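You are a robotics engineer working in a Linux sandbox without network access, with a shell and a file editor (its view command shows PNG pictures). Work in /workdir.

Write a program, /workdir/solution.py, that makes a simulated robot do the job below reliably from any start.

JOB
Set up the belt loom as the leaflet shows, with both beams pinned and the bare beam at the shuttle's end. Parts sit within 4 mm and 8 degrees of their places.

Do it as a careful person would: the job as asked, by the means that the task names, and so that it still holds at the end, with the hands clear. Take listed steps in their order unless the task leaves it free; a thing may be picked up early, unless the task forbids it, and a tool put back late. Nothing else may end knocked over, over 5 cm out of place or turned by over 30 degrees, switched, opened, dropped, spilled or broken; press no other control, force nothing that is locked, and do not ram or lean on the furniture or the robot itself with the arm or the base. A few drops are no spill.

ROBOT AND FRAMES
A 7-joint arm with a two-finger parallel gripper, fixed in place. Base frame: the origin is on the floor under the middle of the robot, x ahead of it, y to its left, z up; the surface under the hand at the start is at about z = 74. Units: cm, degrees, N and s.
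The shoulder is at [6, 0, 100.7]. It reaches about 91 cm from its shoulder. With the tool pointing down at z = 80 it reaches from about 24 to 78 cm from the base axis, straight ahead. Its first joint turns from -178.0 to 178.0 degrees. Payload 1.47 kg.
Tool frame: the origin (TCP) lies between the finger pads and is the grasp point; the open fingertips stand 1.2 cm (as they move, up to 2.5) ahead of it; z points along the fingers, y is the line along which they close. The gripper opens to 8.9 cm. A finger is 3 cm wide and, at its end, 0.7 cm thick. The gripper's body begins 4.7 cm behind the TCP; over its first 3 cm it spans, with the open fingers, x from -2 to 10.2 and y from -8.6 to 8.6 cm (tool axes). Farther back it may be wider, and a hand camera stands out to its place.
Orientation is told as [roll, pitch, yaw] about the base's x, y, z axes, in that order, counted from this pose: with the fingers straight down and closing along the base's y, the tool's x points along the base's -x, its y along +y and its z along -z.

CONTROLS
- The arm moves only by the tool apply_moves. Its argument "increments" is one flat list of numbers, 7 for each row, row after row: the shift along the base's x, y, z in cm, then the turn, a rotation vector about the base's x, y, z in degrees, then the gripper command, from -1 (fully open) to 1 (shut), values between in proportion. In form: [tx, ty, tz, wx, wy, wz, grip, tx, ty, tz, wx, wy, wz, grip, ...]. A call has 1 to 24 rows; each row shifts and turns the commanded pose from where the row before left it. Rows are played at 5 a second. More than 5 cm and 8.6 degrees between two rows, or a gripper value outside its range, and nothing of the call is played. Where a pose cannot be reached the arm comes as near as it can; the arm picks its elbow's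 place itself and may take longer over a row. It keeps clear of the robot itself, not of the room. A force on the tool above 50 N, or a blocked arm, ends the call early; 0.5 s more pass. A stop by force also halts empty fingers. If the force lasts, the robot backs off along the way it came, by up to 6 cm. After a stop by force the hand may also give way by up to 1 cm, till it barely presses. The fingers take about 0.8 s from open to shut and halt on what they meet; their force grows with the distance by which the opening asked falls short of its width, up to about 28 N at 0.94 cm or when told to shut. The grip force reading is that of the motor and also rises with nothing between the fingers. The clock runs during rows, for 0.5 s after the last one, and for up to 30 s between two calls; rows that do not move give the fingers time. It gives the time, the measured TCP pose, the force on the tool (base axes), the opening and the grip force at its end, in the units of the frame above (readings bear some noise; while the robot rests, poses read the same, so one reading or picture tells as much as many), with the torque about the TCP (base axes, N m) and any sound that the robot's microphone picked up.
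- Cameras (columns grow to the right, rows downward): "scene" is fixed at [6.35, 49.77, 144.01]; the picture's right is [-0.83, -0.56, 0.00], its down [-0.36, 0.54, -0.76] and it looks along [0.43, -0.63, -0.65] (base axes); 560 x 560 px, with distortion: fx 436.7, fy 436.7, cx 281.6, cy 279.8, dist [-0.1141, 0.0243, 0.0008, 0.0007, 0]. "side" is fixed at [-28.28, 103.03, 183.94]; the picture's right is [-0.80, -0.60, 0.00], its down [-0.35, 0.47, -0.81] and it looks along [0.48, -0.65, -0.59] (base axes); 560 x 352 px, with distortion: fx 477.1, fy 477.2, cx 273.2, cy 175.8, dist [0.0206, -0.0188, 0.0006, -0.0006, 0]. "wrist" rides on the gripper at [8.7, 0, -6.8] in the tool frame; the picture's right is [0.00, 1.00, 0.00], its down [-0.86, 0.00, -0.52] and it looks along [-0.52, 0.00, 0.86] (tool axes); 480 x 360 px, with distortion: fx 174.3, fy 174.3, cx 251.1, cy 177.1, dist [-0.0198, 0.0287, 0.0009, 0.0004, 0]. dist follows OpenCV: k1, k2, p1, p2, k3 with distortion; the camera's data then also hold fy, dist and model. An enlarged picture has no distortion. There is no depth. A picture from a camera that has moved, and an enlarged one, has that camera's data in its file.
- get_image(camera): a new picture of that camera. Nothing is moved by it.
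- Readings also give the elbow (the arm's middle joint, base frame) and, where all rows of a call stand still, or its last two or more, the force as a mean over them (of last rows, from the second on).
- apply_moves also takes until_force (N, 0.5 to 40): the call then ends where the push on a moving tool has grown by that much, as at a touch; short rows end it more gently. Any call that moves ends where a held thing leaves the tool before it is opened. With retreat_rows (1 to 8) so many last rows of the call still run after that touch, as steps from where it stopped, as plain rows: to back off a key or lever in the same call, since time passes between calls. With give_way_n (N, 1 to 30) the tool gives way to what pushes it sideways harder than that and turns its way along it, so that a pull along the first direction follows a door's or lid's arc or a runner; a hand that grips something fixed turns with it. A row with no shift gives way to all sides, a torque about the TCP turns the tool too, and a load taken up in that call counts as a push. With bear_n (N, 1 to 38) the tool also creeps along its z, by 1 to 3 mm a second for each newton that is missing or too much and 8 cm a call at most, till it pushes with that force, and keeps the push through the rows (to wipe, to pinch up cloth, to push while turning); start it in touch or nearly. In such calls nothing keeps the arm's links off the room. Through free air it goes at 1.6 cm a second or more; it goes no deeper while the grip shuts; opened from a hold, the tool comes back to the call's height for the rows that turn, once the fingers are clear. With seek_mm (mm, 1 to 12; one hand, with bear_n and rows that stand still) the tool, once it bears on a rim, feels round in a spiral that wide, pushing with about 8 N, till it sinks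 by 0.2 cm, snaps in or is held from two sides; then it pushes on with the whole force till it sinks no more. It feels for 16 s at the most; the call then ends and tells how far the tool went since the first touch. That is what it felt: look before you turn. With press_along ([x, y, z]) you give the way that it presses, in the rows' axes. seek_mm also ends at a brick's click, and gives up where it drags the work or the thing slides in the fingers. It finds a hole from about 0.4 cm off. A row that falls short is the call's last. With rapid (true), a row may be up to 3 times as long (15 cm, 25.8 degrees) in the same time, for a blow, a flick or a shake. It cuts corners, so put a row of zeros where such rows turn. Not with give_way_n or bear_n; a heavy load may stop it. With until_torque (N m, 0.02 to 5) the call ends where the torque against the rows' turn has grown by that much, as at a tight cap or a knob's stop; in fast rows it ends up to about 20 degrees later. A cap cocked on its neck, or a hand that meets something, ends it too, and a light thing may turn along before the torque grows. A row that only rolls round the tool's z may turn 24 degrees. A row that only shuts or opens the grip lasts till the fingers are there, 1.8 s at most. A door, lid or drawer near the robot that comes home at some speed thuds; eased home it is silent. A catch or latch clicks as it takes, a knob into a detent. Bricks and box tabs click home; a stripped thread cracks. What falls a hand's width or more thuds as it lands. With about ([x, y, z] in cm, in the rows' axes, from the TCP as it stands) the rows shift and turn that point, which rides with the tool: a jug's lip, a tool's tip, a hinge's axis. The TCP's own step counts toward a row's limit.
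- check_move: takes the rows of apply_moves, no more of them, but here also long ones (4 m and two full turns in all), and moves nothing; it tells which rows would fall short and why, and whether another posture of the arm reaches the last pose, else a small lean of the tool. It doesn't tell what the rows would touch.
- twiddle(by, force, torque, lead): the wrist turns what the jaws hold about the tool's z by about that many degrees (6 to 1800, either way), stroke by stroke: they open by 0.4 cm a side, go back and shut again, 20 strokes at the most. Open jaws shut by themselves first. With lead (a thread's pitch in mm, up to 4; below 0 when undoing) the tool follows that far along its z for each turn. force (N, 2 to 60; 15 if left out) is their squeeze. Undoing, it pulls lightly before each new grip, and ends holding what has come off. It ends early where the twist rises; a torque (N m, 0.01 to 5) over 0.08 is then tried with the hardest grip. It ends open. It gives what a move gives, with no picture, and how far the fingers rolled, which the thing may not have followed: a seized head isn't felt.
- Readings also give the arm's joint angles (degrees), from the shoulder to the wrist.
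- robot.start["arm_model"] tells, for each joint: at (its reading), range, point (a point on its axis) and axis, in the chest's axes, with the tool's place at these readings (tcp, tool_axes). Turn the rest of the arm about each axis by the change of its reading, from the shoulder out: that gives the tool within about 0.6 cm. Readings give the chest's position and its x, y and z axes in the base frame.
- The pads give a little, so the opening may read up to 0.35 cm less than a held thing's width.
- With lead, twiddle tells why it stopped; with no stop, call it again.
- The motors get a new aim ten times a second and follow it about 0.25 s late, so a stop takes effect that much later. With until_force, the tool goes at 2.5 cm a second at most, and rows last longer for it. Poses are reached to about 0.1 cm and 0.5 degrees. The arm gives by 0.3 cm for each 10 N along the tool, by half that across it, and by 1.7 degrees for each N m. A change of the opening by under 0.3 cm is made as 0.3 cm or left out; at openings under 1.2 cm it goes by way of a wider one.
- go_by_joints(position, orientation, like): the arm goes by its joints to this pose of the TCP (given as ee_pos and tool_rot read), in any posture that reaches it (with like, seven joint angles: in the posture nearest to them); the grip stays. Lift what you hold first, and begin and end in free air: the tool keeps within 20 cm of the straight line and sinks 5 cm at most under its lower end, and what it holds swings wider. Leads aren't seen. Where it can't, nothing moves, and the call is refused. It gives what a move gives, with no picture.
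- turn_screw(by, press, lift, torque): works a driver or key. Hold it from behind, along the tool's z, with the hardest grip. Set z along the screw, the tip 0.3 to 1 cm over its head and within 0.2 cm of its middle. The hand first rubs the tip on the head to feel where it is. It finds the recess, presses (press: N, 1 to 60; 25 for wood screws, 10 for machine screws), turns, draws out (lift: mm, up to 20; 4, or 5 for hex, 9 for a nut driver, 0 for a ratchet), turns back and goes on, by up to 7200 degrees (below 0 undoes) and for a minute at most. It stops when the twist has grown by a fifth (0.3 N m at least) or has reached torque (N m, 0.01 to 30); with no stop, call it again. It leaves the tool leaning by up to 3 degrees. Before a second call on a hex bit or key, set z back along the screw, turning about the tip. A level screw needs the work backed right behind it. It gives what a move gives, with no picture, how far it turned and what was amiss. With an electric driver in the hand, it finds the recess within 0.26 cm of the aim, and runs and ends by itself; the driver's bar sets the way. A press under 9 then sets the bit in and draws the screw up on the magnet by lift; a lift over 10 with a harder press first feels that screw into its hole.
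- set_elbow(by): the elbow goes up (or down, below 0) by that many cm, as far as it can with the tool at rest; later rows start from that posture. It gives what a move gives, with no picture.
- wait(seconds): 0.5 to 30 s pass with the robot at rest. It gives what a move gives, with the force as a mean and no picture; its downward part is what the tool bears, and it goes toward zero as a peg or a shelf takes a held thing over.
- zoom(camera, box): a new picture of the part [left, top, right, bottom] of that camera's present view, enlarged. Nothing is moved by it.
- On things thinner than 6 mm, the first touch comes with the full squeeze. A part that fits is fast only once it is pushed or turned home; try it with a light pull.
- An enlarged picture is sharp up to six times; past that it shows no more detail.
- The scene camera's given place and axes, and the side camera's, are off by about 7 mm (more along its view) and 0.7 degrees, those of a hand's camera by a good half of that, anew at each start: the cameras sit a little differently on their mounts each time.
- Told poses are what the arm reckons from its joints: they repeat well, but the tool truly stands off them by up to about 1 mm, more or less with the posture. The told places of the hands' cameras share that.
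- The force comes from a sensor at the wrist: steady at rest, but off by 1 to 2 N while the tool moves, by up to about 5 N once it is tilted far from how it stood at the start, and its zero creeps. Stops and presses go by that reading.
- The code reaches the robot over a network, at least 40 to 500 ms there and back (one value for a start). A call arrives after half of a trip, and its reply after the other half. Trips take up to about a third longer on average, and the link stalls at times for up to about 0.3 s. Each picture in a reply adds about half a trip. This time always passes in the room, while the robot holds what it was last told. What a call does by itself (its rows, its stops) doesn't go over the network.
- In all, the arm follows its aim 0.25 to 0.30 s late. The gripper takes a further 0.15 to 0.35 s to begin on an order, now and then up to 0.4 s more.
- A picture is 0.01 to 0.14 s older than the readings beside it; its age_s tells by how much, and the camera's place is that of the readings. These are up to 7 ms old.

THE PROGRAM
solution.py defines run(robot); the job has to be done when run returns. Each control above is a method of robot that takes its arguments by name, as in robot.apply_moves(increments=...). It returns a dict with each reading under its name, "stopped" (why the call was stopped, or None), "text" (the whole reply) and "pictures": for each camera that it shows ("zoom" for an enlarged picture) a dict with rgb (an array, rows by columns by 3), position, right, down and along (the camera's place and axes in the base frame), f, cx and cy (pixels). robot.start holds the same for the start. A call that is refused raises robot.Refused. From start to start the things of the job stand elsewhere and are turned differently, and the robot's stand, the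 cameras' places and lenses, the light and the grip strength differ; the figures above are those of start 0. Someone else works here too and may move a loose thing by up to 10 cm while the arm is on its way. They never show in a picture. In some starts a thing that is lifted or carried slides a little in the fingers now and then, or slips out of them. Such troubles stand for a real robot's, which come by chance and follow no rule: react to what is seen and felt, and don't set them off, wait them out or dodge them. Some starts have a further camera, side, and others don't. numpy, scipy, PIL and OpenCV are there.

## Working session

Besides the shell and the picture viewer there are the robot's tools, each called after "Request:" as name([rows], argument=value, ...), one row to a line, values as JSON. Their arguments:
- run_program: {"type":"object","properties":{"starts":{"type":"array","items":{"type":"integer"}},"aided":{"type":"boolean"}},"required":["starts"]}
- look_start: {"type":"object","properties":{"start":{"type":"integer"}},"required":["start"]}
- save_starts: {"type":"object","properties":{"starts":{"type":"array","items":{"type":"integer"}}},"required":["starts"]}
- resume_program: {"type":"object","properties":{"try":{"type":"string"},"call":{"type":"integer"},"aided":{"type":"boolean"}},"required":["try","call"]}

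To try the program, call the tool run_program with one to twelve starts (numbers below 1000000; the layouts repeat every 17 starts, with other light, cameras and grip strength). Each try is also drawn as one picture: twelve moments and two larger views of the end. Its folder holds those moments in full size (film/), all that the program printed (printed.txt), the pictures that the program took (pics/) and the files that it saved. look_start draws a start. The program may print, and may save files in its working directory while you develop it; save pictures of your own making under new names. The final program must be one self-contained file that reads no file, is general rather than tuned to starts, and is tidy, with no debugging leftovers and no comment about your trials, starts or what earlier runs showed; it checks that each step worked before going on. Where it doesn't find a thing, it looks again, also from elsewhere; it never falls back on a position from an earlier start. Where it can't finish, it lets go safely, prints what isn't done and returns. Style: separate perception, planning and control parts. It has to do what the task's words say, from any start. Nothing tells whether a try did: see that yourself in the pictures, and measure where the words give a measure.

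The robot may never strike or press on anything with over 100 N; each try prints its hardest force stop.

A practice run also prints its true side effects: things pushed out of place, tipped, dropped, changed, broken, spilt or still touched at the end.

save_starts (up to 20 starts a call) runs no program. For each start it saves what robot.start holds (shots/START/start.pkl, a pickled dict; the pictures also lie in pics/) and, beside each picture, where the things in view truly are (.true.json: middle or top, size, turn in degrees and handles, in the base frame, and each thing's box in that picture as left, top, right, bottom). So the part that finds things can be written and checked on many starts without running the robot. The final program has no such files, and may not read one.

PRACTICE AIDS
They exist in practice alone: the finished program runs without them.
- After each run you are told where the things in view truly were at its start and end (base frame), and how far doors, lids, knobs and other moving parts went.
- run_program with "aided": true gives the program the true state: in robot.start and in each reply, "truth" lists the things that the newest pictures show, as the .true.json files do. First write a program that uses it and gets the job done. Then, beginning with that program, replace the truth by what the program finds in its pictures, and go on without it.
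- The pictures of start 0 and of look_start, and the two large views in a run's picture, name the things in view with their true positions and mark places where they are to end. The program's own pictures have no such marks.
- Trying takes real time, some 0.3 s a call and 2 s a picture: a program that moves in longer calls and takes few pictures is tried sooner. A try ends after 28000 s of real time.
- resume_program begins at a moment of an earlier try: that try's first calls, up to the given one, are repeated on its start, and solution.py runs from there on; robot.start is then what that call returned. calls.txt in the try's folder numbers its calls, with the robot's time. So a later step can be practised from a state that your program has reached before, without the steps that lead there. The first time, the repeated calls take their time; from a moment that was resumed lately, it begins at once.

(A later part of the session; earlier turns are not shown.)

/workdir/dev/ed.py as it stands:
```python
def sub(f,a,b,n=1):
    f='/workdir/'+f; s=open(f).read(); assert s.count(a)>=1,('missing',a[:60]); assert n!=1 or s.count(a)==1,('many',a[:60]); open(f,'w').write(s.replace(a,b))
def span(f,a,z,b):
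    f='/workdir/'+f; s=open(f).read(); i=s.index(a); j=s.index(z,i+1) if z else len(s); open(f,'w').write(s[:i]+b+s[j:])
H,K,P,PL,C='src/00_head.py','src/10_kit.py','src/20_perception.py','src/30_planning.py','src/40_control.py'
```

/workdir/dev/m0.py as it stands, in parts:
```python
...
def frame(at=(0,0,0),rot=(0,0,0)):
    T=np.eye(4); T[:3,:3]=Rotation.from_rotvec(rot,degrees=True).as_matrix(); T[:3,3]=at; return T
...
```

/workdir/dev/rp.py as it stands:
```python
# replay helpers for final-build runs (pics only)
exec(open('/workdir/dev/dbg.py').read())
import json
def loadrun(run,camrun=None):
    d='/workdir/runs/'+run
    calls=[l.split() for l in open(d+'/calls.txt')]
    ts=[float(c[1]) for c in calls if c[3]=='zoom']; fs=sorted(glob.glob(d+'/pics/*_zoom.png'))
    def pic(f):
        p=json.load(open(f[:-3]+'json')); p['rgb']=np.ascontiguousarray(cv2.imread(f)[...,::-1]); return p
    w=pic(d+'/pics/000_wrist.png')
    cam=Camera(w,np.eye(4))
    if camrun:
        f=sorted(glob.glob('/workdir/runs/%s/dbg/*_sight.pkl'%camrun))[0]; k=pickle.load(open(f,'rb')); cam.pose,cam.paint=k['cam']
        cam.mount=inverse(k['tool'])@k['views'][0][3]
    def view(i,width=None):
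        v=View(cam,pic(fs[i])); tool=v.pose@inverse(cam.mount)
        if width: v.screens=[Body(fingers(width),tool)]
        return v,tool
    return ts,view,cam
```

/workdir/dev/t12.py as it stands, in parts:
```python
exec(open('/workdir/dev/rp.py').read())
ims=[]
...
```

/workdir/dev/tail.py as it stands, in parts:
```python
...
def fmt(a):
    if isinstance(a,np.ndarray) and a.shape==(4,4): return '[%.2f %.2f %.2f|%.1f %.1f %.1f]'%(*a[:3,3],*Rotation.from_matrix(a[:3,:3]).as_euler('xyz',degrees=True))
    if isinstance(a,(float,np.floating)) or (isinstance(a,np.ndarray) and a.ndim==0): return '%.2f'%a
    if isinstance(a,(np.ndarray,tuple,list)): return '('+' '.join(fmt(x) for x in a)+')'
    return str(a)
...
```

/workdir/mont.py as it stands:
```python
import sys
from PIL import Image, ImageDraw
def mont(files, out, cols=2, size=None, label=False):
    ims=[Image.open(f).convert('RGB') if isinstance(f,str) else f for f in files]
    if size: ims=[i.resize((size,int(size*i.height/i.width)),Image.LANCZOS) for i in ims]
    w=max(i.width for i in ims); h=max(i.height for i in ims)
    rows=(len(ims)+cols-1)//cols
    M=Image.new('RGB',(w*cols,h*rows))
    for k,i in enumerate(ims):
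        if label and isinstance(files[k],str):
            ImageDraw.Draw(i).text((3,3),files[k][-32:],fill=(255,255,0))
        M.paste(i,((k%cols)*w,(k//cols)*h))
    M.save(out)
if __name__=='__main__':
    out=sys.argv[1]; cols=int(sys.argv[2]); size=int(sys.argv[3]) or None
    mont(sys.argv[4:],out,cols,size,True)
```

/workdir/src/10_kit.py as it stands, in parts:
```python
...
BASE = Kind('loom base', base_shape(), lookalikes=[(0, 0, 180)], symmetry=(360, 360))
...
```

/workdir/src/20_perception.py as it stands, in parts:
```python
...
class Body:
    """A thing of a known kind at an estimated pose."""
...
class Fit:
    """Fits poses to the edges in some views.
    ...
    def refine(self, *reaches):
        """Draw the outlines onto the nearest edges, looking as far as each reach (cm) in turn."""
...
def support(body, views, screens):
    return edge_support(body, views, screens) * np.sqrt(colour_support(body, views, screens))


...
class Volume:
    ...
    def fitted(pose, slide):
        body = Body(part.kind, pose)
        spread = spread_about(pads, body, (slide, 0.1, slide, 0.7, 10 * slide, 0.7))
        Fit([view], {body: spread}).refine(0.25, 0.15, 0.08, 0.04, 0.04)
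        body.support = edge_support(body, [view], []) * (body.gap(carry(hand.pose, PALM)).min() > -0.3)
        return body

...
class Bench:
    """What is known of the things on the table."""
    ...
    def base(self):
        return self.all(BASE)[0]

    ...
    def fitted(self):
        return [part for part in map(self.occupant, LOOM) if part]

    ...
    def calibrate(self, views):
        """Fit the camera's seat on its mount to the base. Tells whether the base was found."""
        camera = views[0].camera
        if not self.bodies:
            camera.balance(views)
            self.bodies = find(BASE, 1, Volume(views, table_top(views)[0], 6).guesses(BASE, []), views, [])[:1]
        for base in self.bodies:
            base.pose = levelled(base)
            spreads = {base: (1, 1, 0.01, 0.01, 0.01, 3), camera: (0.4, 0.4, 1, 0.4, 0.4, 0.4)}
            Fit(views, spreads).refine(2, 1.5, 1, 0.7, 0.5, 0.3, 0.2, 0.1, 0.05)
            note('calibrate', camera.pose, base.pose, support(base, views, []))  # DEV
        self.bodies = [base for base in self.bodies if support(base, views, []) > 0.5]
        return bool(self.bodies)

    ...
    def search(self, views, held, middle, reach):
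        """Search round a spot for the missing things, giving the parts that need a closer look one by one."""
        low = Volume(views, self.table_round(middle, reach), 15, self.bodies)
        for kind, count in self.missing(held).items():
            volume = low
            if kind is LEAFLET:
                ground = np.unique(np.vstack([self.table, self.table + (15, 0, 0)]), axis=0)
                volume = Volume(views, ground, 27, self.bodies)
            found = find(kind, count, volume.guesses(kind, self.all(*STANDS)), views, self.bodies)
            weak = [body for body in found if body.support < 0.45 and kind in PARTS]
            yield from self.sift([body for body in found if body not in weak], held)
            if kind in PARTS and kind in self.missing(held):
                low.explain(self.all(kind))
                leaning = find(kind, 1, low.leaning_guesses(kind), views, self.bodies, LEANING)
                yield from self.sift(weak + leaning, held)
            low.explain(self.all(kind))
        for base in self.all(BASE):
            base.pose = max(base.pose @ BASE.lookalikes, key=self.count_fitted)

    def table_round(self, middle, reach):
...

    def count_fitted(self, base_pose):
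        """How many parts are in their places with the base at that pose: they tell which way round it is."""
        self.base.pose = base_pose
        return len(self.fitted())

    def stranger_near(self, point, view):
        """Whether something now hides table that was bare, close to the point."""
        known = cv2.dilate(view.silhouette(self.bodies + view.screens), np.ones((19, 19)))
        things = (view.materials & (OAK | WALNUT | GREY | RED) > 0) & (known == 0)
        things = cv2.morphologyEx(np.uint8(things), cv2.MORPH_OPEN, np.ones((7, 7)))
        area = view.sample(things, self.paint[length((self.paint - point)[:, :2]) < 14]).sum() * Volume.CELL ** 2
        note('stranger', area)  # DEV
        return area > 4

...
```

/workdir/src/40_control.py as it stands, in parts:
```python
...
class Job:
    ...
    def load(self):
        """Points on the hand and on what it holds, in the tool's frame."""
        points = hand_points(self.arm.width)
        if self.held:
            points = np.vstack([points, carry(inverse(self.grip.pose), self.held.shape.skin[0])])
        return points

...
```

```bash
cd /workdir && cat src/30_planning.py
```

```text
# ======================================================================================
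# Planning
# ======================================================================================

FINGERS_DOWN = frame(turn=(0, 180, 0))
HOVER = 7.0
CRUISE = TABLE_TOP + 16


def pointing(yaw, tilt=0.0, roll=0.0):
    """The tool's turn: fingers down, leant about the closing line, then across it, then yawed."""
    return yawed(yaw) @ frame(turn=(roll, 0, 0)) @ FINGERS_DOWN @ frame(turn=(0, tilt, 0))


def survey_poses(turn):
    """Tool poses from which the hand camera sees all of the table that the arm can reach.

    Each turn gives other ones.
    """
    swivel, back = (0, 18, -18)[turn % 3], (0, 7, 3)[turn % 3]
    rows = ((90, -12, 35, (-43, -17, 18)), (180, 8, 32, (37, 0, -38)), (270, -12, 35, (-20, 15, 42)))
    return [frame((54 - back - y * y / 200, y, TABLE_TOP + height)) @ pointing(yaw + swivel, tilt)
            for yaw, tilt, height, ys in rows for y in ys]


class Linkage:
    """The arm's kinematics."""

    def __init__(self, start):
        model, chest = start['arm_model'], frame(start['chest position'])
        chest[:3, :3] = np.transpose(start['chest axes'])
        tool = frame(model['tcp'])
        tool[:3, :3] = np.transpose(model['tool_axes'])
        self.tool = chest @ tool
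        self.readings, self.ranges = np.array(model['at']), np.array(model['range'])
        self.points = carry(chest, np.array(model['point']))
        self.axes = unit(np.array(model['axis']) @ chest[:3, :3].T)
        self.shoulder, elbow, wrist = self.points[[1, 3, 5]]
        self.span = length(elbow - self.shoulder) + length(wrist - elbow)

    def forward(self, joints):
        """The tool's pose, and the point and axis of each joint."""
        moved, points, axes = np.eye(4), [], []
        for point, axis, angle in zip(self.points, self.axes, joints - self.readings):
            points.append(carry(moved, point))
            axes.append(moved[:3, :3] @ axis)
            turn = frame(turn=axis * angle)
            turn[:3, 3] = point - turn[:3, :3] @ point
            moved = moved @ turn
        return moved @ self.tool, np.array(points), np.array(axes)

    def posture(self, tool):
        """Joint angles that reach the pose comfortably with the elbow up, or None."""
        x, y, _ = tool[:3, 3] - 24 * tool[:3, 2] - self.shoulder
        azimuth, yaw = np.degrees([np.arctan2(y, x), np.arctan2(-tool[0, 1], tool[1, 1])])
        joints, used = np.array([azimuth, 10, 0, 105, 0, 85, 180 + azimuth - yaw]), [0, 1, 3, 4, 5, 6]
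        for _ in range(14):
            pose, points, axes = self.forward(joints)
            error = difference(tool, pose)
            if length(error) < 0.05:
                joints[6] = (joints[6] + 180) % 360 - 180
                inside = np.all((joints > self.ranges[:, 0] + 7) & (joints < self.ranges[:, 1] - 7))
                bent = length(points[5] - self.shoulder) < self.span - 0.8 and joints[5] > 10
                return joints if inside and bent else None
            slopes = np.hstack([np.radians(np.cross(axes, pose[:3, 3] - points)), axes])[used].T
            step = np.linalg.solve(slopes.T @ slopes + 1e-4 * np.eye(6), slopes.T @ error)
            joints[used] += step * min(1, 30 / abs(step).max())
        return None


class Terrain:
    """The height of everything on the table, widened by several margins.

    Parts count as a little higher than they are, so that the fingers never graze them.
    """

    CELL = 0.25
    CORNER = np.array([-20.0, -100.0])
    CELLS = np.array([560, 800])
    CROWDING = {1.75: 0.0, 1.0: 0.7, 0.5: 2.0, 0.25: 5.0, 0.0: LAST_RESORT}
    WIDE = 4.0

    def __init__(self, bodies):
        heights = np.full(self.CELLS, TABLE_TOP, np.float32)
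        for body in bodies:
            points = carry(body.pose, body.shape.skin[0])
            np.maximum.at(heights, self.cells(points), np.float32(points[:, 2] + 0.35 * (body.kind in PARTS)))
        heights = cv2.morphologyEx(heights, cv2.MORPH_CLOSE, np.ones((3, 3)))
        self.maps = {}
        for margin in (*self.CROWDING, self.WIDE):
            size = 2 * round(margin / self.CELL) + 1
            self.maps[margin] = cv2.dilate(heights, cv2.getStructuringElement(cv2.MORPH_ELLIPSE, (size, size)))

    def cells(self, points):
        cells = ((points[:, :2] - self.CORNER) / self.CELL).astype(int)
        return tuple(np.clip(cells, 0, self.CELLS - 1).T)

    def heights_over(self, points, margin):
        return points[:, 2] - self.maps[margin][self.cells(points)]

    def headroom(self, points, margin):
        return self.heights_over(points, margin).min()

    def crowding(self, points):
        """The cost of coming straight down to these points."""
        return next((cost for margin, cost in self.CROWDING.items() if self.headroom(points, margin) > -0.05),
                    np.inf)

    def room(self, points, level=TABLE_TOP):
        """How far each point is from the nearest thing that rises above a level."""
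        bare = self.maps[self.CELL] <= level
        return self.CELL * ndimage.distance_transform_edt(bare)[self.cells(points)]


@lru_cache(maxsize=None)
def hand_points(opening):
    solids = fingers(opening).shape.solids
    return np.vstack([PALM, *(solid.skin(0.35 if solid.centre[2] > -1 else 0.8) for solid in solids)])


# A way to hold a part: the tool's pose in the part's frame, and the width between the pads.
# Grips of one style differ only in how the hand is turned.
Grip = namedtuple('Grip', 'cost style pose width')
# One pick and place; slack is how much wider than the part the fingers open at either end.
Plan = namedtuple('Plan', 'cost part grip goal berth drop pick_slack place_slack')
NO_PLAN = Plan(np.inf, *[None] * 7)
# A way to draw a part into the open: the pose in which the shut fingertips press on it, and their shift.
Drag = namedtuple('Drag', 'cost part tool shift')


@lru_cache(maxsize=None)
def grips(kind):
    handling, found = HANDLING[kind], []
    tilts = np.union1d(handling.tilts, np.negative(handling.tilts))
    for hold in handling.holds:
        bites = [*((depth, 0) for depth in hold.depths), *hold.nips]
        for place, (depth, side), (spin, roll), tilt in itertools.product(hold.places, bites, hold.turns, tilts):
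            cost = hold.cost + hold.places.index(place) + 1.5 * bites.index((depth, side)) + 2 * bool(roll)
            pose = frame((0, *place)) @ pointing(spin, tilt, roll) @ frame((side, 0, depth - FINGERTIP))
            found.append(Grip(cost, (kind, hold.width, place, depth), pose, hold.width))
    return found


def endings(kind, goal, berth):
    """The ways to leave a part at a goal: a cost, its pose, and how far above that it may be let go.

    Where the fingers have no room a pin slides the last bit by itself, though it may then bounce.
    """
    drops = ((0, 0.25), (4, 0.6), (7, 1.7)) if berth and kind is PIN else ((0, 0),)
    poses = goal @ kind.twins[::5 if kind in (PIN, ROD) else 1]
    return [(cost, pose, drop) for cost, drop in drops for pose in poses]


def lift_off(part):
    """The shift that lifts a part free. A standing pin goes along its own axis, as it may be in a hole."""
    axis = part.pose[:3, 2]
    return 6 * axis if part.kind is PIN and axis[2] > 0.9 else 3.5 * UP


def nearby(parts, places):
    """Those of the parts that are within a hand's width of the places, nearest first."""
    gaps = {part: part.gap(places).min() for part in parts}
    return sorted((part for part in gaps if gaps[part] < 8), key=gaps.get)


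def lean(tool):
    return np.degrees(np.arccos(np.clip(-tool[..., 2, 2], -1, 1)))


def lean_cost(tool):
    return np.where(lean(tool) < 62, (lean(tool) / 18) ** 2, np.inf)


class Planner:
    """Chooses grips, places to set things down, and routes."""

    SLACKS = {2.0: 0.0, 1.3: 0.5, 0.8: 1.5, 3.6: 1.0}
    REGRIP = 16
    # How the fingertips may press on a part: a cost, their tilt, and how far off their middle they touch.
    PRESSES = [(cost, way * tilt, way * side) for way in (-1, 1)
               for cost, tilt, side in ((0, 0, 0.3), (1.5, 0, 1.2), (6, 20, -1.5), (9, 40, -1.5))]

    def __init__(self, linkage, bench):
        self.linkage, self.bench = linkage, bench
        self.failed_styles, self.missed_poses = Counter(), []

    def terrain(self, without=None):
        return Terrain(self.bench.besides(without))

    def strain(self, tool, terrain):
        """The cost of working at a pose, for the arm."""
        if length((carry(tool, PALM) - self.linkage.shoulder)[:, :2]).min() < 10:
            return np.inf
        low = self.linkage.posture(tool)
        high = None if low is None else self.linkage.posture(raised(tool, HOVER + 2))
        if high is None:
            return np.inf
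        points = self.linkage.forward(low)[1]
        if terrain.headroom(np.linspace(points[3], points[5], 8), Terrain.WIDE) < 7:
            return np.inf
        spare = self.linkage.span - length(self.linkage.forward(high)[1][5] - self.linkage.shoulder)
        misses = sum(max(0, 5 - apart(raised(pose, tool[2, 3] - pose[2, 3]), tool)) for pose in self.missed_poses)
        return max(0, 3 - spare) + max(0, abs(low[6]) - 150) / 20 + max(0, 28 - low[5]) / 8 + 2 * misses

    def approach(self, tool, width, part, terrain):
        """The cost of opening or shutting the hand round a part, and the slack to open it by.

        The open hand comes and goes vertically, so none of it may lie under the part.
        """
        def hand(opening):
            return carry(tool, hand_points(round(opening, 1)))

        shut = terrain.crowding(hand(width))
        choices = [(cost + max(shut, terrain.crowding(hand(width + slack))), slack)
                   for slack, cost in self.SLACKS.items() if shut < np.inf]
        for cost, slack in sorted(choices):
            if cost < np.inf and not part.hides(hand(width + slack - 0.5), part.centre + 1000 * UP).any():
                return cost + self.strain(tool, terrain), slack
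        return np.inf, None

    def transfer(self, part, start, goal, berth, terrain, limit):
        """The cheapest way to take a part from one pose to another, if it is under the limit."""
        choices = [grip for grip in grips(part.kind) if grip.cost < limit]
        if not choices:
            return NO_PLAN
        end_costs, ends, drops = map(np.array, zip(*endings(part.kind, goal, berth)))
        costs = np.array([grip.cost + 0.8 * self.failed_styles[grip.style] ** 2 for grip in choices])
        picks = start @ np.array([grip.pose for grip in choices])
        places = ends @ np.array([[grip.pose] for grip in choices])
        places[..., 2, 3] += drops
        bounds = (costs + lean_cost(picks))[:, None] + lean_cost(places) + end_costs
        known = {}

        def approach(tool, width, pose):
            key = (width, *np.round(tool[:3], 2).ravel())
            if key not in known:
                known[key] = self.approach(tool, width, Body(part.kind, pose), terrain)
            return known[key]

        best = NO_PLAN
        for row, column in zip(*np.unravel_index(np.argsort(bounds, axis=None), bounds.shape)):
            grip, bound = choices[row], bounds[row, column]
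            if bound >= limit:
                break
            picking, pick_slack = approach(picks[row], grip.width, start)
            if bound + picking < limit:
                placing, place_slack = approach(places[row, column], grip.width, goal)
                if bound + picking + placing < limit:
                    limit = bound + picking + placing
                    best = Plan(limit, part, grip, ends[column], berth, drops[column], pick_slack, place_slack)
        return best

    def inset(self, points):
        """How far each point is from the table's edge."""
        outline = cv2.convexHull(np.float32(self.bench.table[:, :2]))
        return np.array([cv2.pointPolygonTest(outline, point[:2], True) for point in points])

    def stretch(self, points):
        """How far each point is from where the arm works best."""
        return abs(length((points - self.linkage.shoulder)[:, :2]) - 46)

    def free_spots(self, terrain, count=2):
        """Bare places on the table that are handy for the arm."""
        spots = self.bench.table[::7]
        merit = np.minimum(np.minimum(terrain.room(spots), self.inset(spots)), 13) - 0.25 * self.stretch(spots)
        for _ in range(count):
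            spot = spots[merit.argmax()]
            yield spot
            merit[length(spots - spot) < 15] = -np.inf

    def layovers(self, kind, rests, terrain):
        """Poses in which a part can be set down on the bare table, each without a berth."""
        for spot, rest, yaw in itertools.product(self.free_spots(terrain), rests, range(0, 360, 45)):
            pose = frame((*spot[:2], kind.resting(rest)), (0, 0, yaw)) @ rest
            if terrain.crowding(carry(pose, kind.shape.skin[0])) == 0:
                yield pose, None

    def stopovers(self, berth, terrain):
        """Where a part can be gripped anew on its way to a berth; a beam also in its own slots."""
        yield from self.layovers(berth.kind, berth.kind.rests, terrain)
        for roll in (-30, 30, -45, 45, -60, 60, -90, 90) if berth.kind in BEAMS else ():
            rolled = berth._replace(pose=berth.pose @ frame(turn=(0, roll, 0)))
            yield self.bench.base.pose @ rolled.pose, rolled

    def fitting(self, parts, berths, limit):
        """The best move that brings one of the parts to one of the berths, or on its way there."""
        best = NO_PLAN
        tasks = [(part, self.bench.base.pose @ berth.pose, berth, terrain)
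                 for part, terrain in zip(parts, map(self.terrain, parts)) for berth in berths]
        for part, seat, berth, terrain in tasks:
            plan = self.transfer(part, part.pose, seat, berth, terrain, min(limit, best.cost))
            best = plan if plan.cost < best.cost else best
        limit = min(limit, best.cost - self.REGRIP)
        for part, seat, berth, terrain in tasks:
            for pose, stop in self.stopovers(berth, terrain) if limit > 0 else ():
                first = self.transfer(part, part.pose, pose, stop, terrain, limit)
                if first is not NO_PLAN:
                    second = self.transfer(part, pose, seat, berth, terrain, limit - first.cost)
                    if second is not NO_PLAN:
                        best, limit = first, first.cost + second.cost
        return best

    def clearing(self, parts, limit):
        """The best move that takes the first of the parts that can be got at to a bare place."""
        best = NO_PLAN
        for part in parts:
            terrain = self.terrain(part)
            for rest in part.kind.rests:
                for pose, _ in self.layovers(part.kind, [rest], self.terrain()):
                    plan = self.transfer(part, part.pose, pose, None, terrain, min(limit, best.cost))
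                    best = plan if plan.cost < best.cost else best
                if best is not NO_PLAN:
                    return best
        return best

    def ways_out(self, part, terrain):
        """The shifts by which a part can slide to where it has more room, each with its gain, best first."""
        skin = carry(part.pose, part.shape.skin[0])
        level = skin[:, 2].min() + 0.4
        flanks, others = skin[skin[:, 2] > level], self.bench.besides(part)
        shifts = np.pad(np.vstack([(0, 0), *(circle(way)[::2] for way in (1.5, 3, 5))]), ((0, 0), (0, 1)))
        places = (flanks + shifts[:, None]).reshape(-1, 3)
        room = np.minimum(np.minimum(terrain.room(places, level), self.inset(places)), 3)
        merit = (room - 0.05 * np.maximum(self.stretch(places), 20)).reshape(len(shifts), -1).mean(axis=1)

        def gap(shift):
            return min(other.gap(flanks + shift).min() for other in others)

        for index in np.argsort(-merit):
            shift, gain = shifts[index], merit[index] - merit[0]
            if gain > 0.15 and min(map(gap, np.linspace(shift / 6, shift, 6))) > min(gap(0), 0) - 0.1:
                yield shift, gain

    def presses(self, part, shift):
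        """The poses in which the shut fingertips touch the top of a part, each with a cost."""
        skin, relief = carry(part.pose, part.shape.skin[0]), Terrain([part])
        ridge = skin[relief.heights_over(skin, 0.5) > -0.4]
        heading = np.degrees(np.arctan2(shift[1], shift[0]))
        for spot, yaw, (cost, tilt, side) in itertools.product(ridge[::1 + len(ridge) // 30],
                                                               range(0, 360, 90), self.PRESSES):
            tool = frame(spot) @ pointing(heading + yaw, tilt) @ frame((side, 0, -FINGERTIP))
            if relief.headroom(carry(tool, hand_points(0)), 0) > -0.6:
                yield tool, cost + length(np.cross(spot - part.centre, unit(shift))) + 2 * bool(yaw % 180)

    def dragging(self, parts):
        """The best way to draw one of the parts away from what keeps the fingers off it."""
        best = NO_PLAN
        for part in itertools.filterfalse(self.bench.berthed, parts):
            terrain = self.terrain(part)
            for shift, gain in self.ways_out(part, terrain):
                for tool, cost in self.presses(part, shift) if -6 * gain < best.cost else ():
                    hand = carry(tool, hand_points(0))
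                    cost += max(terrain.crowding(hand + share * shift) for share in (0, 0.3, 0.6, 1)) - 6 * gain
                    if cost < best.cost and (cost := cost + self.strain(tool, terrain)) < best.cost:
                        best = Drag(cost, part, tool, shift)
        return best

    def due_berths(self):
        """The open berths of the leaflet's earliest step that is not done."""
        berths = self.bench.open_berths()
        return [berth for berth in berths if berth.kind is berths[0].kind]

    def uncovered(self, part):
        """Whether nothing is over the part, so that it can be lifted out."""
        points = carry(part.pose, part.shape.skin[0])
        return not any(other.hides(points, part.centre + 1000 * UP).any()
                       for other in self.bench.besides(part) if other.kind in (*BEAMS, PIN, ROD))

    def next_move(self, fumbles):
        """Fit a part that is due; but first take off what lies loose on the loom or is in the way.

        Where no easy grip does it, tight grips and drags take turns from one fumble to the next.
        In the end a fitted part that shuts a loose one in comes out again.
        """
        berths, loose = self.due_berths(), self.bench.loose()
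        strays = [part for part in loose if self.bench.base.underlies(part.corners).any()]
        due = [part for part in strays or loose if part.kind is berths[0].kind]
        if not due and not strays:
            return NO_PLAN
        places = np.array([part.centre for part in due + strays]
                          + [(self.bench.base.pose @ berth.pose)[:3, 3] for berth in berths])
        wanted = dict.fromkeys(strays + nearby([part for part in loose if part not in due], places) + due)

        def move(limit):
            plan = self.fitting(due, berths, limit)
            return self.clearing(wanted, limit) if plan is NO_PLAN else plan

        def undo():
            free = filter(self.uncovered, self.bench.fitted())
            return self.clearing(nearby(free, strays[0].corners), np.inf) if strays else NO_PLAN

        hard = [lambda: move(np.inf), lambda: self.dragging(wanted)]
        if fumbles and not fumbles % 2:
            hard.reverse()
        if fumbles > 1:
            hard.insert(0 if fumbles > 6 else 2, undo)
        plans = (tactic() for tactic in (lambda: move(LAST_RESORT), *hard))
        return next((plan for plan in plans if plan is not NO_PLAN), NO_PLAN)

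    def onward(self, part, grip):
        """Where best to take a part that is already held: to a berth, else to a bare place."""
        terrain = self.terrain()
        berths = [(self.bench.seat(berth, part.pose), berth) for berth in self.due_berths()
                  if berth.kind is part.kind]
        for goals in (berths, self.layovers(part.kind, part.kind.rests, terrain)):
            best = NO_PLAN
            for goal, berth in goals:
                for end_cost, end, drop in endings(part.kind, goal, berth):
                    tool = raised(end @ grip.pose, drop)
                    bound = end_cost + lean_cost(tool)
                    if bound < best.cost:
                        cost, slack = self.approach(tool, grip.width, Body(part.kind, end), terrain)
                        if bound + cost < best.cost:
                            best = Plan(bound + cost, part, grip, end, berth, drop, None, slack)
            if best is not NO_PLAN:
                break
        return best

    def blind_goal(self):
        """A tool pose with the fingertips just over bare table, for a part that is held anyhow."""
        terrain = self.terrain()
        poses = [raised(frame(spot), FINGERTIP + 0.3) @ pointing(yaw)
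                 for spot in self.free_spots(terrain) for yaw in range(0, 360, 90)]
        return min(poses, key=lambda pose: terrain.crowding(carry(pose, PALM)) + self.strain(pose, terrain))

    def aloft(self, tool, load, height, inward):
        """The pose lifted until all of the load is above a height, and drawn in towards mid reach."""
        pose = raised(tool, max(0, height - carry(tool, load)[:, 2].min()))
        radial = (tool[:3, 3] - self.linkage.shoulder) * (1 - UP)
        pose[:3, 3] -= unit(radial) * np.clip(length(radial) - 42, -inward, inward)
        return pose

    def route(self, start, end, load):
        """Two poses above the start and the end, between which the arm can swing by its joints."""
        terrain = self.terrain()
        for extra, inward in ((0, 0), (0, 4), (0, 9), (6, 9), (6, 16), (14, 16), (14, 30)):
            poses = [self.aloft(tool, load, CRUISE + extra, inward) for tool in (start, end)]
            postures = [self.linkage.posture(pose) for pose in poses]
            if any(posture is None for posture in postures):
                continue
            path = (self.linkage.forward(joints)[0] for joints in np.linspace(*postures, 25))
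            if all(terrain.headroom(carry(pose, load), Terrain.WIDE) > 2 for pose in path):
                return poses
        return poses

    def viewpoints(self, target, load):
        """Tool poses from which the hand camera sees a point closely from three sides."""
        terrain = self.terrain()
        x, y, _ = target - self.linkage.shoulder
        azimuth = np.degrees(np.arctan2(y, x))
        for side, tilt in ((270, -15), (180, 15), (90, -15)):
            ideal = frame(target) @ pointing(azimuth + side, tilt) @ frame((2, 0, -19))
            for inward in range(0, 30, 4):
                pose = self.aloft(ideal, load, CRUISE, inward)
                if terrain.headroom(carry(pose, load), Terrain.WIDE) > 2 and self.strain(pose, terrain) < np.inf:
                    yield pose
                    break
```

```bash
cd /workdir && cat dev/dbg.py dev/load.py dev/tail.py dev/drop.py | head -200; ls runs | tr '\n' ' '; head -40 runs/048_start114/calls.txt
```

```text
# helpers to read dbg pickles
exec(open('/workdir/dev/load.py').read())
class FakeCam:
    def __init__(s,c): s.pose,s.paint=c
def mkbody(n,p): return Body(BYNAME[n] if isinstance(n,str) else fingers(n),p)
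def rd(run,n):
    f=glob.glob('/workdir/runs/%s/dbg/%03d_*.pkl'%(run,n))[0]; d=pickle.load(open(f,'rb')); cam=FakeCam(d['cam']); vs=[]
    for png,fo,mid,pose in d['views']:
        vs.append(View(cam,dict(rgb=cv2.imdecode(png,1),f=fo,cx=mid[0],cy=mid[1],position=pose[:3,3],right=pose[:3,0],down=pose[:3,1],along=pose[:3,2])))
    for v,s in zip(vs,d.get('vs',[])): v.screens=[mkbody(*b) for b in s]
    return vs,[mkbody(*b) for b in d['bodies']],[mkbody(*b) for b in d['screens']],d['tool']
import glob,pickle,time,sys,os
os.environ.setdefault('OPENBLAS_NUM_THREADS','1'); os.environ.setdefault('OMP_NUM_THREADS','1')
sys.path.insert(0,'/workdir')
for _f in sorted(glob.glob('/workdir/src/*.py')): exec(compile(open(_f).read(),_f,'exec'))
cv2.setNumThreads(1)
from mont import mont
from PIL import Image
def fmt(a):
    if isinstance(a,np.ndarray) and a.shape==(4,4): return '[%.2f %.2f %.2f|%.1f %.1f %.1f]'%(*a[:3,3],*Rotation.from_matrix(a[:3,:3]).as_euler('xyz',degrees=True))
    if isinstance(a,(float,np.floating)): return '%.2f'%a
    if isinstance(a,(np.ndarray,tuple,list)): return '('+' '.join(fmt(x) for x in a)+')'
    return str(a)
VERB=set(os.environ.get('V','').split(','))
import warnings; warnings.filterwarnings('ignore',message='Gimbal')
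def note(tag,*a):
    if tag in VERB or tag=='!': print(tag,*map(fmt,a))
def show(*a): pass
BYNAME={k.name:k for k in KINDS}
def overlay(view,bodies,screens=None,z=2):
    im=cv2.resize(view.rgb,None,fx=z,fy=z,interpolation=cv2.INTER_CUBIC)
    for b in bodies:
        t=Trace(b,view,bodies if screens is None else screens,.04)
        if t.count:
            o,c=t.nearest_edges()
            for p,oo,cc in zip(t.pixels,o,c): cv2.circle(im,tuple(int(round(a)) for a in (p+.5)*z-.5),1 if z>1 else 0,(0,255,0) if cc>0 and abs(oo)<t.reach/2 else (255,0,255),-1)
    return Image.fromarray(im)
def matpic(view):
    im=view.rgb//3
    for m,c in {PAINT:(0,70,90),GREY:(130,130,200),WHITE:(255,255,255),WALNUT:(255,60,160),BRASS:(255,255,0),OAK:(255,160,0),RED:(255,0,0),GREEN:(0,255,0)}.items(): im[(view.materials&m)>0]=c
    return Image.fromarray(im)

# ---- dev
import os,time,pickle,warnings,traceback
warnings.filterwarnings('ignore',message='Gimbal')
cv2.setNumThreads(1)
_log=open('log.txt','w'); _S={'n':0,'job':None,'t0':time.time()}; os.makedirs('dbg',exist_ok=True)
def fmt(a):
    if isinstance(a,np.ndarray) and a.shape==(4,4): return '[%.2f %.2f %.2f|%.1f %.1f %.1f]'%(*a[:3,3],*Rotation.from_matrix(a[:3,:3]).as_euler('xyz',degrees=True))
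    if isinstance(a,(float,np.floating)) or (isinstance(a,np.ndarray) and a.ndim==0): return '%.2f'%a
    if isinstance(a,(np.ndarray,tuple,list)): return '('+' '.join(fmt(x) for x in a)+')'
    return str(a)
def note(tag,*a):
    j=_S['job']; print('%.0f'%(j.arm.reading['t'] if j else 0),tag,*map(fmt,a),file=_log,flush=True)
def show(tag,views,bodies,screens):
    _S['n']+=1; note('show',_S['n'],tag); cam=views[0].camera
    pk=lambda bs:[(b.kind.name if b.kind.name!='fingers' else _S['job'].arm.width,b.pose) for b in bs]
    pickle.dump(dict(views=[(cv2.imencode('.jpg',v.rgb,[1,97,cv2.IMWRITE_JPEG_SAMPLING_FACTOR,cv2.IMWRITE_JPEG_SAMPLING_FACTOR_444])[1],v.focal,v.middle,v.pose) for v in views],vs=[pk(v.screens) for v in views],cam=(cam.pose,cam.paint),bodies=pk(bodies),screens=pk(screens),tool=_S['job'].arm.tool),open('dbg/%03d_%s.pkl'%(_S['n'],tag),'wb'))
_init=Job.__init__
def _i(s,r): _init(s,r); _S['job']=s
Job.__init__=_i
_run=run
class _Spy:
    def __init__(s,r): s.r=r; s.seen=list(r.start.get('truth') or [])
    def __getattr__(s,n): return getattr(s.r,n)
    def zoom(s,**k):
        a=s.r.zoom(**k); j=_S['job']
        for t in a.get('truth') or []:
            if j.held and t['name'].endswith(j.held.kind.name) and length(j.carried().centre-t['centre'])<3:
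                note('truth-held',j.arm.tool[:3,:3].T@(t['centre']-j.held.centre),t['tilt']); continue
            if not any(t['name']==u['name'] and length(np.subtract(t['centre'],u['centre']))<.25 for u in s.seen):
                s.seen.append(t); note('truth',t['name'],t['centre'],t['yaw'],t['tilt'])
        return a
def run(robot):
    try: _run(_Spy(robot))
    except Exception: traceback.print_exc(file=_log); print(traceback.format_exc()[-300:])
    note('END real %.0f cpu %.0f'%(time.time()-_S['t0'],time.process_time()))
# practice only: drop some parts on the way
_cross=Job.cross; _D={}
def cross(self,pose):
    arm=self.arm
    if not _D:
        _D['rg']=np.random.default_rng(int(abs(sum(arm.robot.start['pictures']['wrist']['position']))*1e4)+int(arm.robot.start['pictures']['wrist']['f']*100))
        _D['k']=[PARTS[i] for i in _D['rg'].choice(7,4,replace=False,p=np.array([1,1,1.2,1,1.3,1.3,1.7])/8.5)]
    rg=_D['rg']
    if self.held and self.held.kind in _D['k'] and self.fumbles==0 and rg.random()<1/max(1,len(self.planner.due_berths())):
        _D['k'].remove(self.held.kind)
        lifted,over=self.planner.route(arm.tool,pose,self.load()); f=rg.uniform(-.2,1.1); L=arm.linkage
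        if f>0:
            arm.move(lifted); p=L.forward(L.posture(lifted)*(1-min(f,1))+L.posture(over)*min(f,1))[0]; _cross(self,p)
        v=np.r_[unit(over[:2,3]-lifted[:2,3])*rg.uniform(0,1.5),.3,rg.normal(size=2)*3,0].clip(-5,5)
        note('DROP',self.held.kind.name,f)
        arm.grip=1-2*(arm.width+1.5)/8.88; arm.play([v]*4); arm.open_to(0); self.check_hold()
    _cross(self,pose)
Job.cross=cross
002_start0 003_start0 004_start0 005_start0 006_start1 006_start19 006_start20 006_start24 006_start26 006_start27 006_start30 006_start31 006_start32 006_start33 007_start0 007_start26 008_start0 009_start35 009_start36 009_start37 009_start38 009_start39 009_start40 010_start36 010_start37 011_start41 011_start42 011_start43 011_start44 011_start45 011_start46 011_start47 011_start48 011_start49 011_start50 011_start51 012_start46 013_start41 013_start46 014_start41 015_start47 016_start41 016_start46 016_start47 016_start52 016_start53 016_start54 017_start55 017_start56 017_start57 017_start58 017_start59 017_start63 018_start59 019_start59 020_start59 021_start59 022_start59 023_start59 024_start59 025_start59 026_start59 027_start59 028_start59 029_start59 030_start59 032_start75 032_start80 033_start60 033_start61 033_start65 033_start71 033_start72 033_start74 034_start62 034_start64 034_start66 034_start67 034_start68 034_start69 035_start64 035_start67 035_start68 035_start73 035_start76 035_start77 036_start64 037_start77 038_start76 039_start100 039_start101 039_start102 039_start103 039_start104 039_start105 039_start106 039_start107 039_start108 039_start109 040_start105 040_start106 040_start108 040_start109 041_start106 042_start106 043_start106 044_start106 045_start106 046_start106 047_start106 048_start110 048_start111 048_start112 048_start113 048_start114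 048_start116 1 0.8 s apply_moves
2 1.6 s apply_moves
3 4.2 s go_by_joints
4 4.3 s zoom
5 6.8 s go_by_joints
6 6.9 s zoom
7 8.8 s go_by_joints
8 8.9 s zoom
9 10.9 s go_by_joints
10 11.0 s zoom
11 13.6 s go_by_joints
12 13.7 s zoom
13 15.7 s go_by_joints
14 15.8 s zoom
15 18.6 s go_by_joints
16 18.8 s zoom
17 20.7 s go_by_joints
18 20.8 s zoom
19 22.5 s go_by_joints
20 22.6 s zoom
21 28.2 s apply_moves
22 31.5 s go_by_joints
23 31.6 s zoom
24 33.8 s go_by_joints
25 33.9 s zoom
26 36.0 s go_by_joints
27 36.2 s zoom
28 53.2 s apply_moves
29 56.5 s go_by_joints
30 56.6 s zoom
31 58.7 s go_by_joints
32 58.8 s zoom
33 61.0 s go_by_joints
34 61.1 s zoom
35 86.8 s apply_moves
36 90.3 s go_by_joints
37 90.4 s zoom
38 93.0 s go_by_joints
39 93.1 s zoom
40 95.4 s go_by_joints
```

```bash
cd /workdir && cat > dev/t11.py <<'E'
exec(open('/workdir/dev/rp.py').read())
for run in sys.argv[1:]:
    try: ts,view,cam=loadrun(run); vs=[view(i,8.9)[0] for i in range(12)]
    except Exception as e: print(run,'skip',repr(e)[:60]); continue
    w=json.load(open('/workdir/runs/%s/pics/000_wrist.json'%run))
    # the mount: from the nominal one
    M=frame((8.7,0,-6.8)); M[:3,:3]=Rotation.from_matrix(np.array([[0,1,0],[-.86,0,-.52],[-.52,0,.86]]).T).as_matrix(); cam.mount=M
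    vs=[view(i,8.9)[0] for i in range(12)]
    bn=Bench(); out=[]
    for views in (vs[:9],vs[9:]+vs[:9]):
        ok=bn.calibrate(views)
        if not ok: out.append('none'); break
        b=bn.base
        out.append('yaw %.0f '%np.degrees(np.arctan2(b.pose[1,0],b.pose[0,0]))+fmt([support(Body(BASE,p),views,[]) for p in b.pose@BASE.lookalikes]))
    if ok: out.append('close '+fmt([support(Body(BASE,p),vs[9:],[]) for p in b.pose@BASE.lookalikes]))
    print(run,*out,fmt(cam.pose),flush=True)
E
(python3 dev/t11.py 048_start114 048_start110 048_start111 048_start112 048_start113 048_start116 039_start10{0,1,2,3,4} 033_start{60,61,65,71,72,74} > /tmp/o1 2>&1 &) ; python3 dev/t11.py 039_start10{5,6,7,8,9} 034_start{62,64,66,67,68,69} 035_start{73,76,77} 032_start{75,80}; sleep 10; cat /tmp/o1
```

```text
039_start105 yaw 11 (0.77 0.63) yaw 11 (0.74 0.60) close (0.71 0.55) [0.45 -0.22 -0.76|-1.0 -0.2 -0.2]
039_start106 yaw -5 (0.77 0.63) yaw -5 (0.74 0.59) close (0.70 0.56) [0.20 -0.18 -0.26|-0.3 0.1 -0.2]
039_start107 yaw -88 (0.80 0.63) yaw -88 (0.79 0.61) close (0.78 0.59) [-0.11 -0.00 -0.07|-0.1 0.3 0.2]
039_start108 yaw -91 (0.79 0.62) yaw -91 (0.78 0.59) close (0.77 0.57) [-0.09 0.35 -0.31|-0.1 0.0 -0.1]
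039_start109 yaw -91 (0.80 0.63) yaw -91 (0.79 0.62) close (0.79 0.60) [-0.11 0.43 -0.22|-0.2 0.3 -0.0]
034_start62 skip FileNotFoundError(2, 'No such file or directory')
034_start64 skip FileNotFoundError(2, 'No such file or directory')
034_start66 skip FileNotFoundError(2, 'No such file or directory')
034_start67 skip FileNotFoundError(2, 'No such file or directory')
034_start68 skip FileNotFoundError(2, 'No such file or directory')
034_start69 skip FileNotFoundError(2, 'No such file or directory')
035_start73 skip FileNotFoundError(2, 'No such file or directory')
035_start76 skip FileNotFoundError(2, 'No such file or directory')
035_start77 skip FileNotFoundError(2, 'No such file or directory')
032_start75 skip FileNotFoundError(2, 'No such file or directory')
032_start80 skip FileNotFoundError(2, 'No such file or directory')
048_start114 yaw -8 (0.63 0.77) yaw -8 (0.60 0.75) close (0.57 0.72) [-0.12 0.05 -1.29|-0.3 -0.6 0.0]
048_start110 yaw -92 (0.81 0.68) yaw -92 (0.79 0.63) close (0.78 0.59) [0.03 0.44 -0.17|-0.1 0.1 -0.5]
048_start111 yaw 160 (0.80 0.66) yaw 160 (0.77 0.64) close (0.74 0.60) [0.10 -0.49 0.03|-0.2 -0.0 0.1]
048_start112 yaw -157 (0.78 0.65) yaw -157 (0.75 0.61) close (0.73 0.58) [0.30 -0.28 -0.78|-0.4 -0.3 0.1]
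048_start113 yaw -92 (0.80 0.64) yaw -92 (0.77 0.62) close (0.75 0.59) [-0.32 -0.72 -0.89|-0.2 0.4 -0.1]
048_start116 yaw -173 (0.80 0.65) yaw -173 (0.77 0.60) close (0.73 0.55) [-0.63 0.16 0.11|0.3 -0.2 -0.1]
```

```bash
cd /workdir && cat /tmp/o1 | tail -12 && python3 - <<'E'
exec(open('dev/ed.py').read())
sub(P,"""            Fit(views, spreads).refine(2, 1.5, 1, 0.7, 0.5, 0.3, 0.2, 0.1, 0.05)
""","""            Fit(views, spreads).refine(2, 1.5, 1, 0.7, 0.5, 0.3, 0.2, 0.1, 0.05)
            self.orient(base, views)
""")
sub(P,"""            base.pose = max(base.pose @ BASE.lookalikes, key=self.count_fitted)
""","""            self.orient(base, views)
""")
span(P,"    def count_fitted(","    def stranger_near",'''    def orient(self, base, views):
        """Turn the base round if the parts in it, or else its sockets, clearly fit better that way."""
        def merit(pose):
            base.pose = pose
            return len(self.fitted()) + support(base, views, self.bodies)

        kept, turned = base.pose @ BASE.lookalikes
        base.pose = turned if merit(turned) > merit(kept) + 0.05 else kept

''')
E
python3 dev/t11.py 048_start114 039_start105; cat dev/e.sh dev/l.sh; sh dev/e.sh 048_start111 | tail -40
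```

```text
048_start114 yaw -8 (0.63 0.77) yaw -8 (0.60 0.75) close (0.57 0.72) [-0.12 0.05 -1.29|-0.3 -0.6 0.0]
048_start110 yaw -92 (0.81 0.68) yaw -92 (0.79 0.63) close (0.78 0.59) [0.03 0.44 -0.17|-0.1 0.1 -0.5]
048_start111 yaw 160 (0.80 0.66) yaw 160 (0.77 0.64) close (0.74 0.60) [0.10 -0.49 0.03|-0.2 -0.0 0.1]
048_start112 yaw -157 (0.78 0.65) yaw -157 (0.75 0.61) close (0.73 0.58) [0.30 -0.28 -0.78|-0.4 -0.3 0.1]
048_start113 yaw -92 (0.80 0.64) yaw -92 (0.77 0.62) close (0.75 0.59) [-0.32 -0.72 -0.89|-0.2 0.4 -0.1]
048_start116 yaw -173 (0.80 0.65) yaw -173 (0.77 0.60) close (0.73 0.55) [-0.63 0.16 0.11|0.3 -0.2 -0.1]
039_start100 yaw 29 (0.82 0.68) yaw 29 (0.77 0.63) close (0.72 0.58) [0.01 0.44 0.45|-0.2 -0.2 -0.2]
039_start101 yaw -82 (0.82 0.67) yaw -82 (0.79 0.63) close (0.76 0.59) [0.41 -0.09 -0.41|-0.2 0.6 -0.2]
048_start114 yaw 172 (0.77 0.63) yaw 172 (0.75 0.60) close (0.72 0.57) [-0.11 0.06 -1.29|-0.3 -0.6 0.0]
039_start105 yaw 11 (0.77 0.63) yaw 11 (0.74 0.60) close (0.71 0.55) [0.45 -0.22 -0.76|-1.0 -0.2 -0.2]
#!/bin/bash
# events of a run
W=${W:-150} /workdir/dev/l.sh $1 ${2:-0} ${3:-99999} 'DROP\|SETB\|truth \|plan\| examine .*\[\|END\|Error' | grep -v 'yarn cake\|leaflet\|rack'
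#!/bin/bash
# l.sh RUN t0 t1 [grep pattern]
awk -v a=$2 -v b=$3 '$1>=a && $1<=b' /workdir/runs/$1/log.txt | grep -a "${4:-.}" | grep -v " settle \| stopped " | cut -c1-${W:-135}
1129 ==== plan bare beam 0.02 [48.05 -37.03 76.96|177.5 -0.1 -2.6] [32.77 -5.92 82.65|-180.0 0.0 -110.3] 2.00 2.00 True
1174 truth bare beam (32.70 -5.90 81.00) 160.00 15
1174 ==== plan pin 0.61 [50.17 -51.99 84.38|-179.7 -10.0 -120.7] [60.78 -7.66 85.23|180.0 -9.9 -95.4] 2.00 2.00 True
1224 truth brass pin (60.80 -8.00 79.70) -32.00 2
1224 ==== plan pin 0.61 [55.09 -48.76 84.42|179.6 10.0 83.1] [35.50 1.76 85.22|-180.0 9.9 84.6] 2.00 2.00 True
1249 DROP pin 0.48
1253 SETBACK the pin slipped out of the fingers
1259 truth brass pin (50.10 -12.40 77.20) 157.00 86
1296 examine pin [50.20 -11.65 77.25|86.6 -0.0 166.1] 0.50 [50.08 -12.36 77.28|86.1 -0.2 164.0] 0.69 0.78
1296 SETBACK no way was found to fit the pin
1367 examine pin [50.33 -11.49 77.21|86.7 -0.0 164.7] 0.50 [50.08 -12.35 77.33|86.8 1.5 164.2] 0.65 0.74
1367 ==== plan drag pin 38.33 [51.42 -10.68 80.79|180.0 0.0 -60.0] (0.75 -1.30 0.00)
1408 truth brass pin (48.40 -13.10 77.20) 0.00 86
1446 examine pin [48.38 -13.10 77.22|86.3 -0.0 176.7] 0.56 [48.32 -13.05 77.03|85.4 1.2 175.1] 0.72 0.78
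1446 ==== plan tall post 0.00 [46.14 -15.93 85.05|180.0 -0.3 -110.7] [39.50 -33.00 84.00|180.0 0.0 -90.0] 2.00 2.00 False
1476 ==== plan tall post 0.80 [46.10 -16.02 85.03|179.9 -0.2 -110.8] [39.50 -33.00 84.00|180.0 0.0 -90.0] 2.00 2.00 False
1503 ==== plan tall post 1.00 [46.11 -15.98 85.93|179.9 -0.1 -110.7] [39.50 -33.00 84.90|180.0 0.0 90.0] 2.00 2.00 False
1532 ==== plan tall post 1.50 [46.10 -16.00 85.73|-179.9 0.1 69.4] [39.50 -33.00 84.70|-180.0 0.0 -90.0] 2.00 2.00 False
1564 ==== plan tall post 1.80 [46.13 -15.96 85.94|180.0 -0.2 -110.4] [39.50 -33.00 84.90|180.0 0.0 -90.0] 2.00 2.00 False
1595 ==== plan tall post 2.00 [46.10 -15.99 86.74|-179.9 -0.0 69.4] [39.50 -33.00 85.70|180.0 0.0 90.0] 2.00 2.00 False
1626 ==== plan tall post 2.30 [46.14 -15.95 85.75|-179.9 0.3 69.4] [39.50 -33.00 84.70|180.0 0.0 90.0] 2.00 2.00 False
1654 ==== plan tall post 2.50 [46.17 -15.90 86.66|-180.0 0.4 69.5] [39.50 -33.00 85.60|180.0 0.0 90.0] 2.00 2.00 False
1682 ==== plan tall post 2.80 [46.16 -15.89 86.77|-180.0 -0.5 -110.6] [39.50 -33.00 85.70|180.0 0.0 90.0] 2.00 2.00 False
1713 ==== plan tall post 3.00 [46.09 -15.99 83.55|-179.9 0.2 69.4] [39.50 -33.00 82.50|-180.0 0.0 -90.0] 2.00 2.00 False
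1745 ==== plan tall post 3.00 [46.17 -15.90 86.57|-180.0 0.3 69.6] [39.50 -33.00 85.50|-180.0 0.0 -90.0] 2.00 2.00 False
1772 ==== plan tall post 3.20 [46.15 -15.95 85.08|180.0 0.2 69.5] [39.50 -33.00 84.00|-180.0 0.0 -90.0] 2.00 2.00 False
1801 ==== plan tall post 3.30 [46.14 -15.93 86.69|-180.0 -0.3 -110.4] [39.50 -33.00 85.60|180.0 0.0 -90.0] 2.00 2.00 False
1832 ==== plan tall post 3.50 [46.10 -16.01 87.47|-179.9 -0.0 69.6] [39.50 -33.00 86.40|-180.0 0.0 -90.0] 2.00 2.00 False
1863 ==== plan tall post 3.80 [46.14 -15.93 83.57|-180.0 0.4 69.5] [39.50 -33.00 82.50|-180.0 0.0 -90.0] 2.00 2.00 False
1891 ==== plan tall post 3.80 [46.15 -15.91 86.59|-180.0 0.3 69.5] [39.50 -33.00 85.50|180.0 0.0 90.0] 2.00 2.00 False
1918 ==== plan tall post 4.00 [46.15 -15.90 87.49|-180.0 0.5 69.5] [39.50 -33.00 86.40|180.0 0.0 90.0] 2.00 2.00 False
1946 ==== plan tall post 4.00 [46.18 -15.92 85.10|179.5 0.0 -20.6] [39.50 -33.00 84.00|180.0 0.0 -0.0] 2.00 2.00 False
1976 ==== plan tall post 4.20 [46.16 -15.98 85.97|179.7 -0.1 -110.5] [39.50 -33.00 84.90|180.0 0.0 -90.0] 2.00 2.00 False
2006 ==== plan tall post 4.30 [46.09 -15.99 87.46|179.9 0.1 -110.6] [39.50 -33.00 86.40|180.0 0.0 -90.0] 2.00 2.00 False
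2033 ==== plan tall post 4.50 [46.10 -15.98 84.25|179.9 0.4 -110.5] [39.50 -33.00 83.20|180.0 0.0 -90.0] 2.00 2.00 False
2061 ==== plan tall post 4.64 [46.05 -16.14 81.03|179.9 10.4 -110.7] [39.50 -33.21 79.98|-180.0 10.0 -90.0] 2.00 2.00 False
2091 ==== plan tall post 4.70 [46.12 -16.02 85.72|-180.0 -0.5 69.3] [39.50 -33.00 84.70|-180.0 0.0 -90.0] 2.00 2.00 False
2121 ==== plan tall post 4.80 [46.14 -15.99 87.42|180.0 -0.1 69.4] [39.50 -33.00 86.40|-180.0 0.0 -90.0] 2.00 2.00 False
2149 ==== plan tall post 4.80 [46.14 -15.95 85.03|179.7 0.0 -20.5] [39.50 -33.00 84.00|180.0 0.0 180.0] 2.00 2.00 False
2180 END real 2057 cpu 795
```

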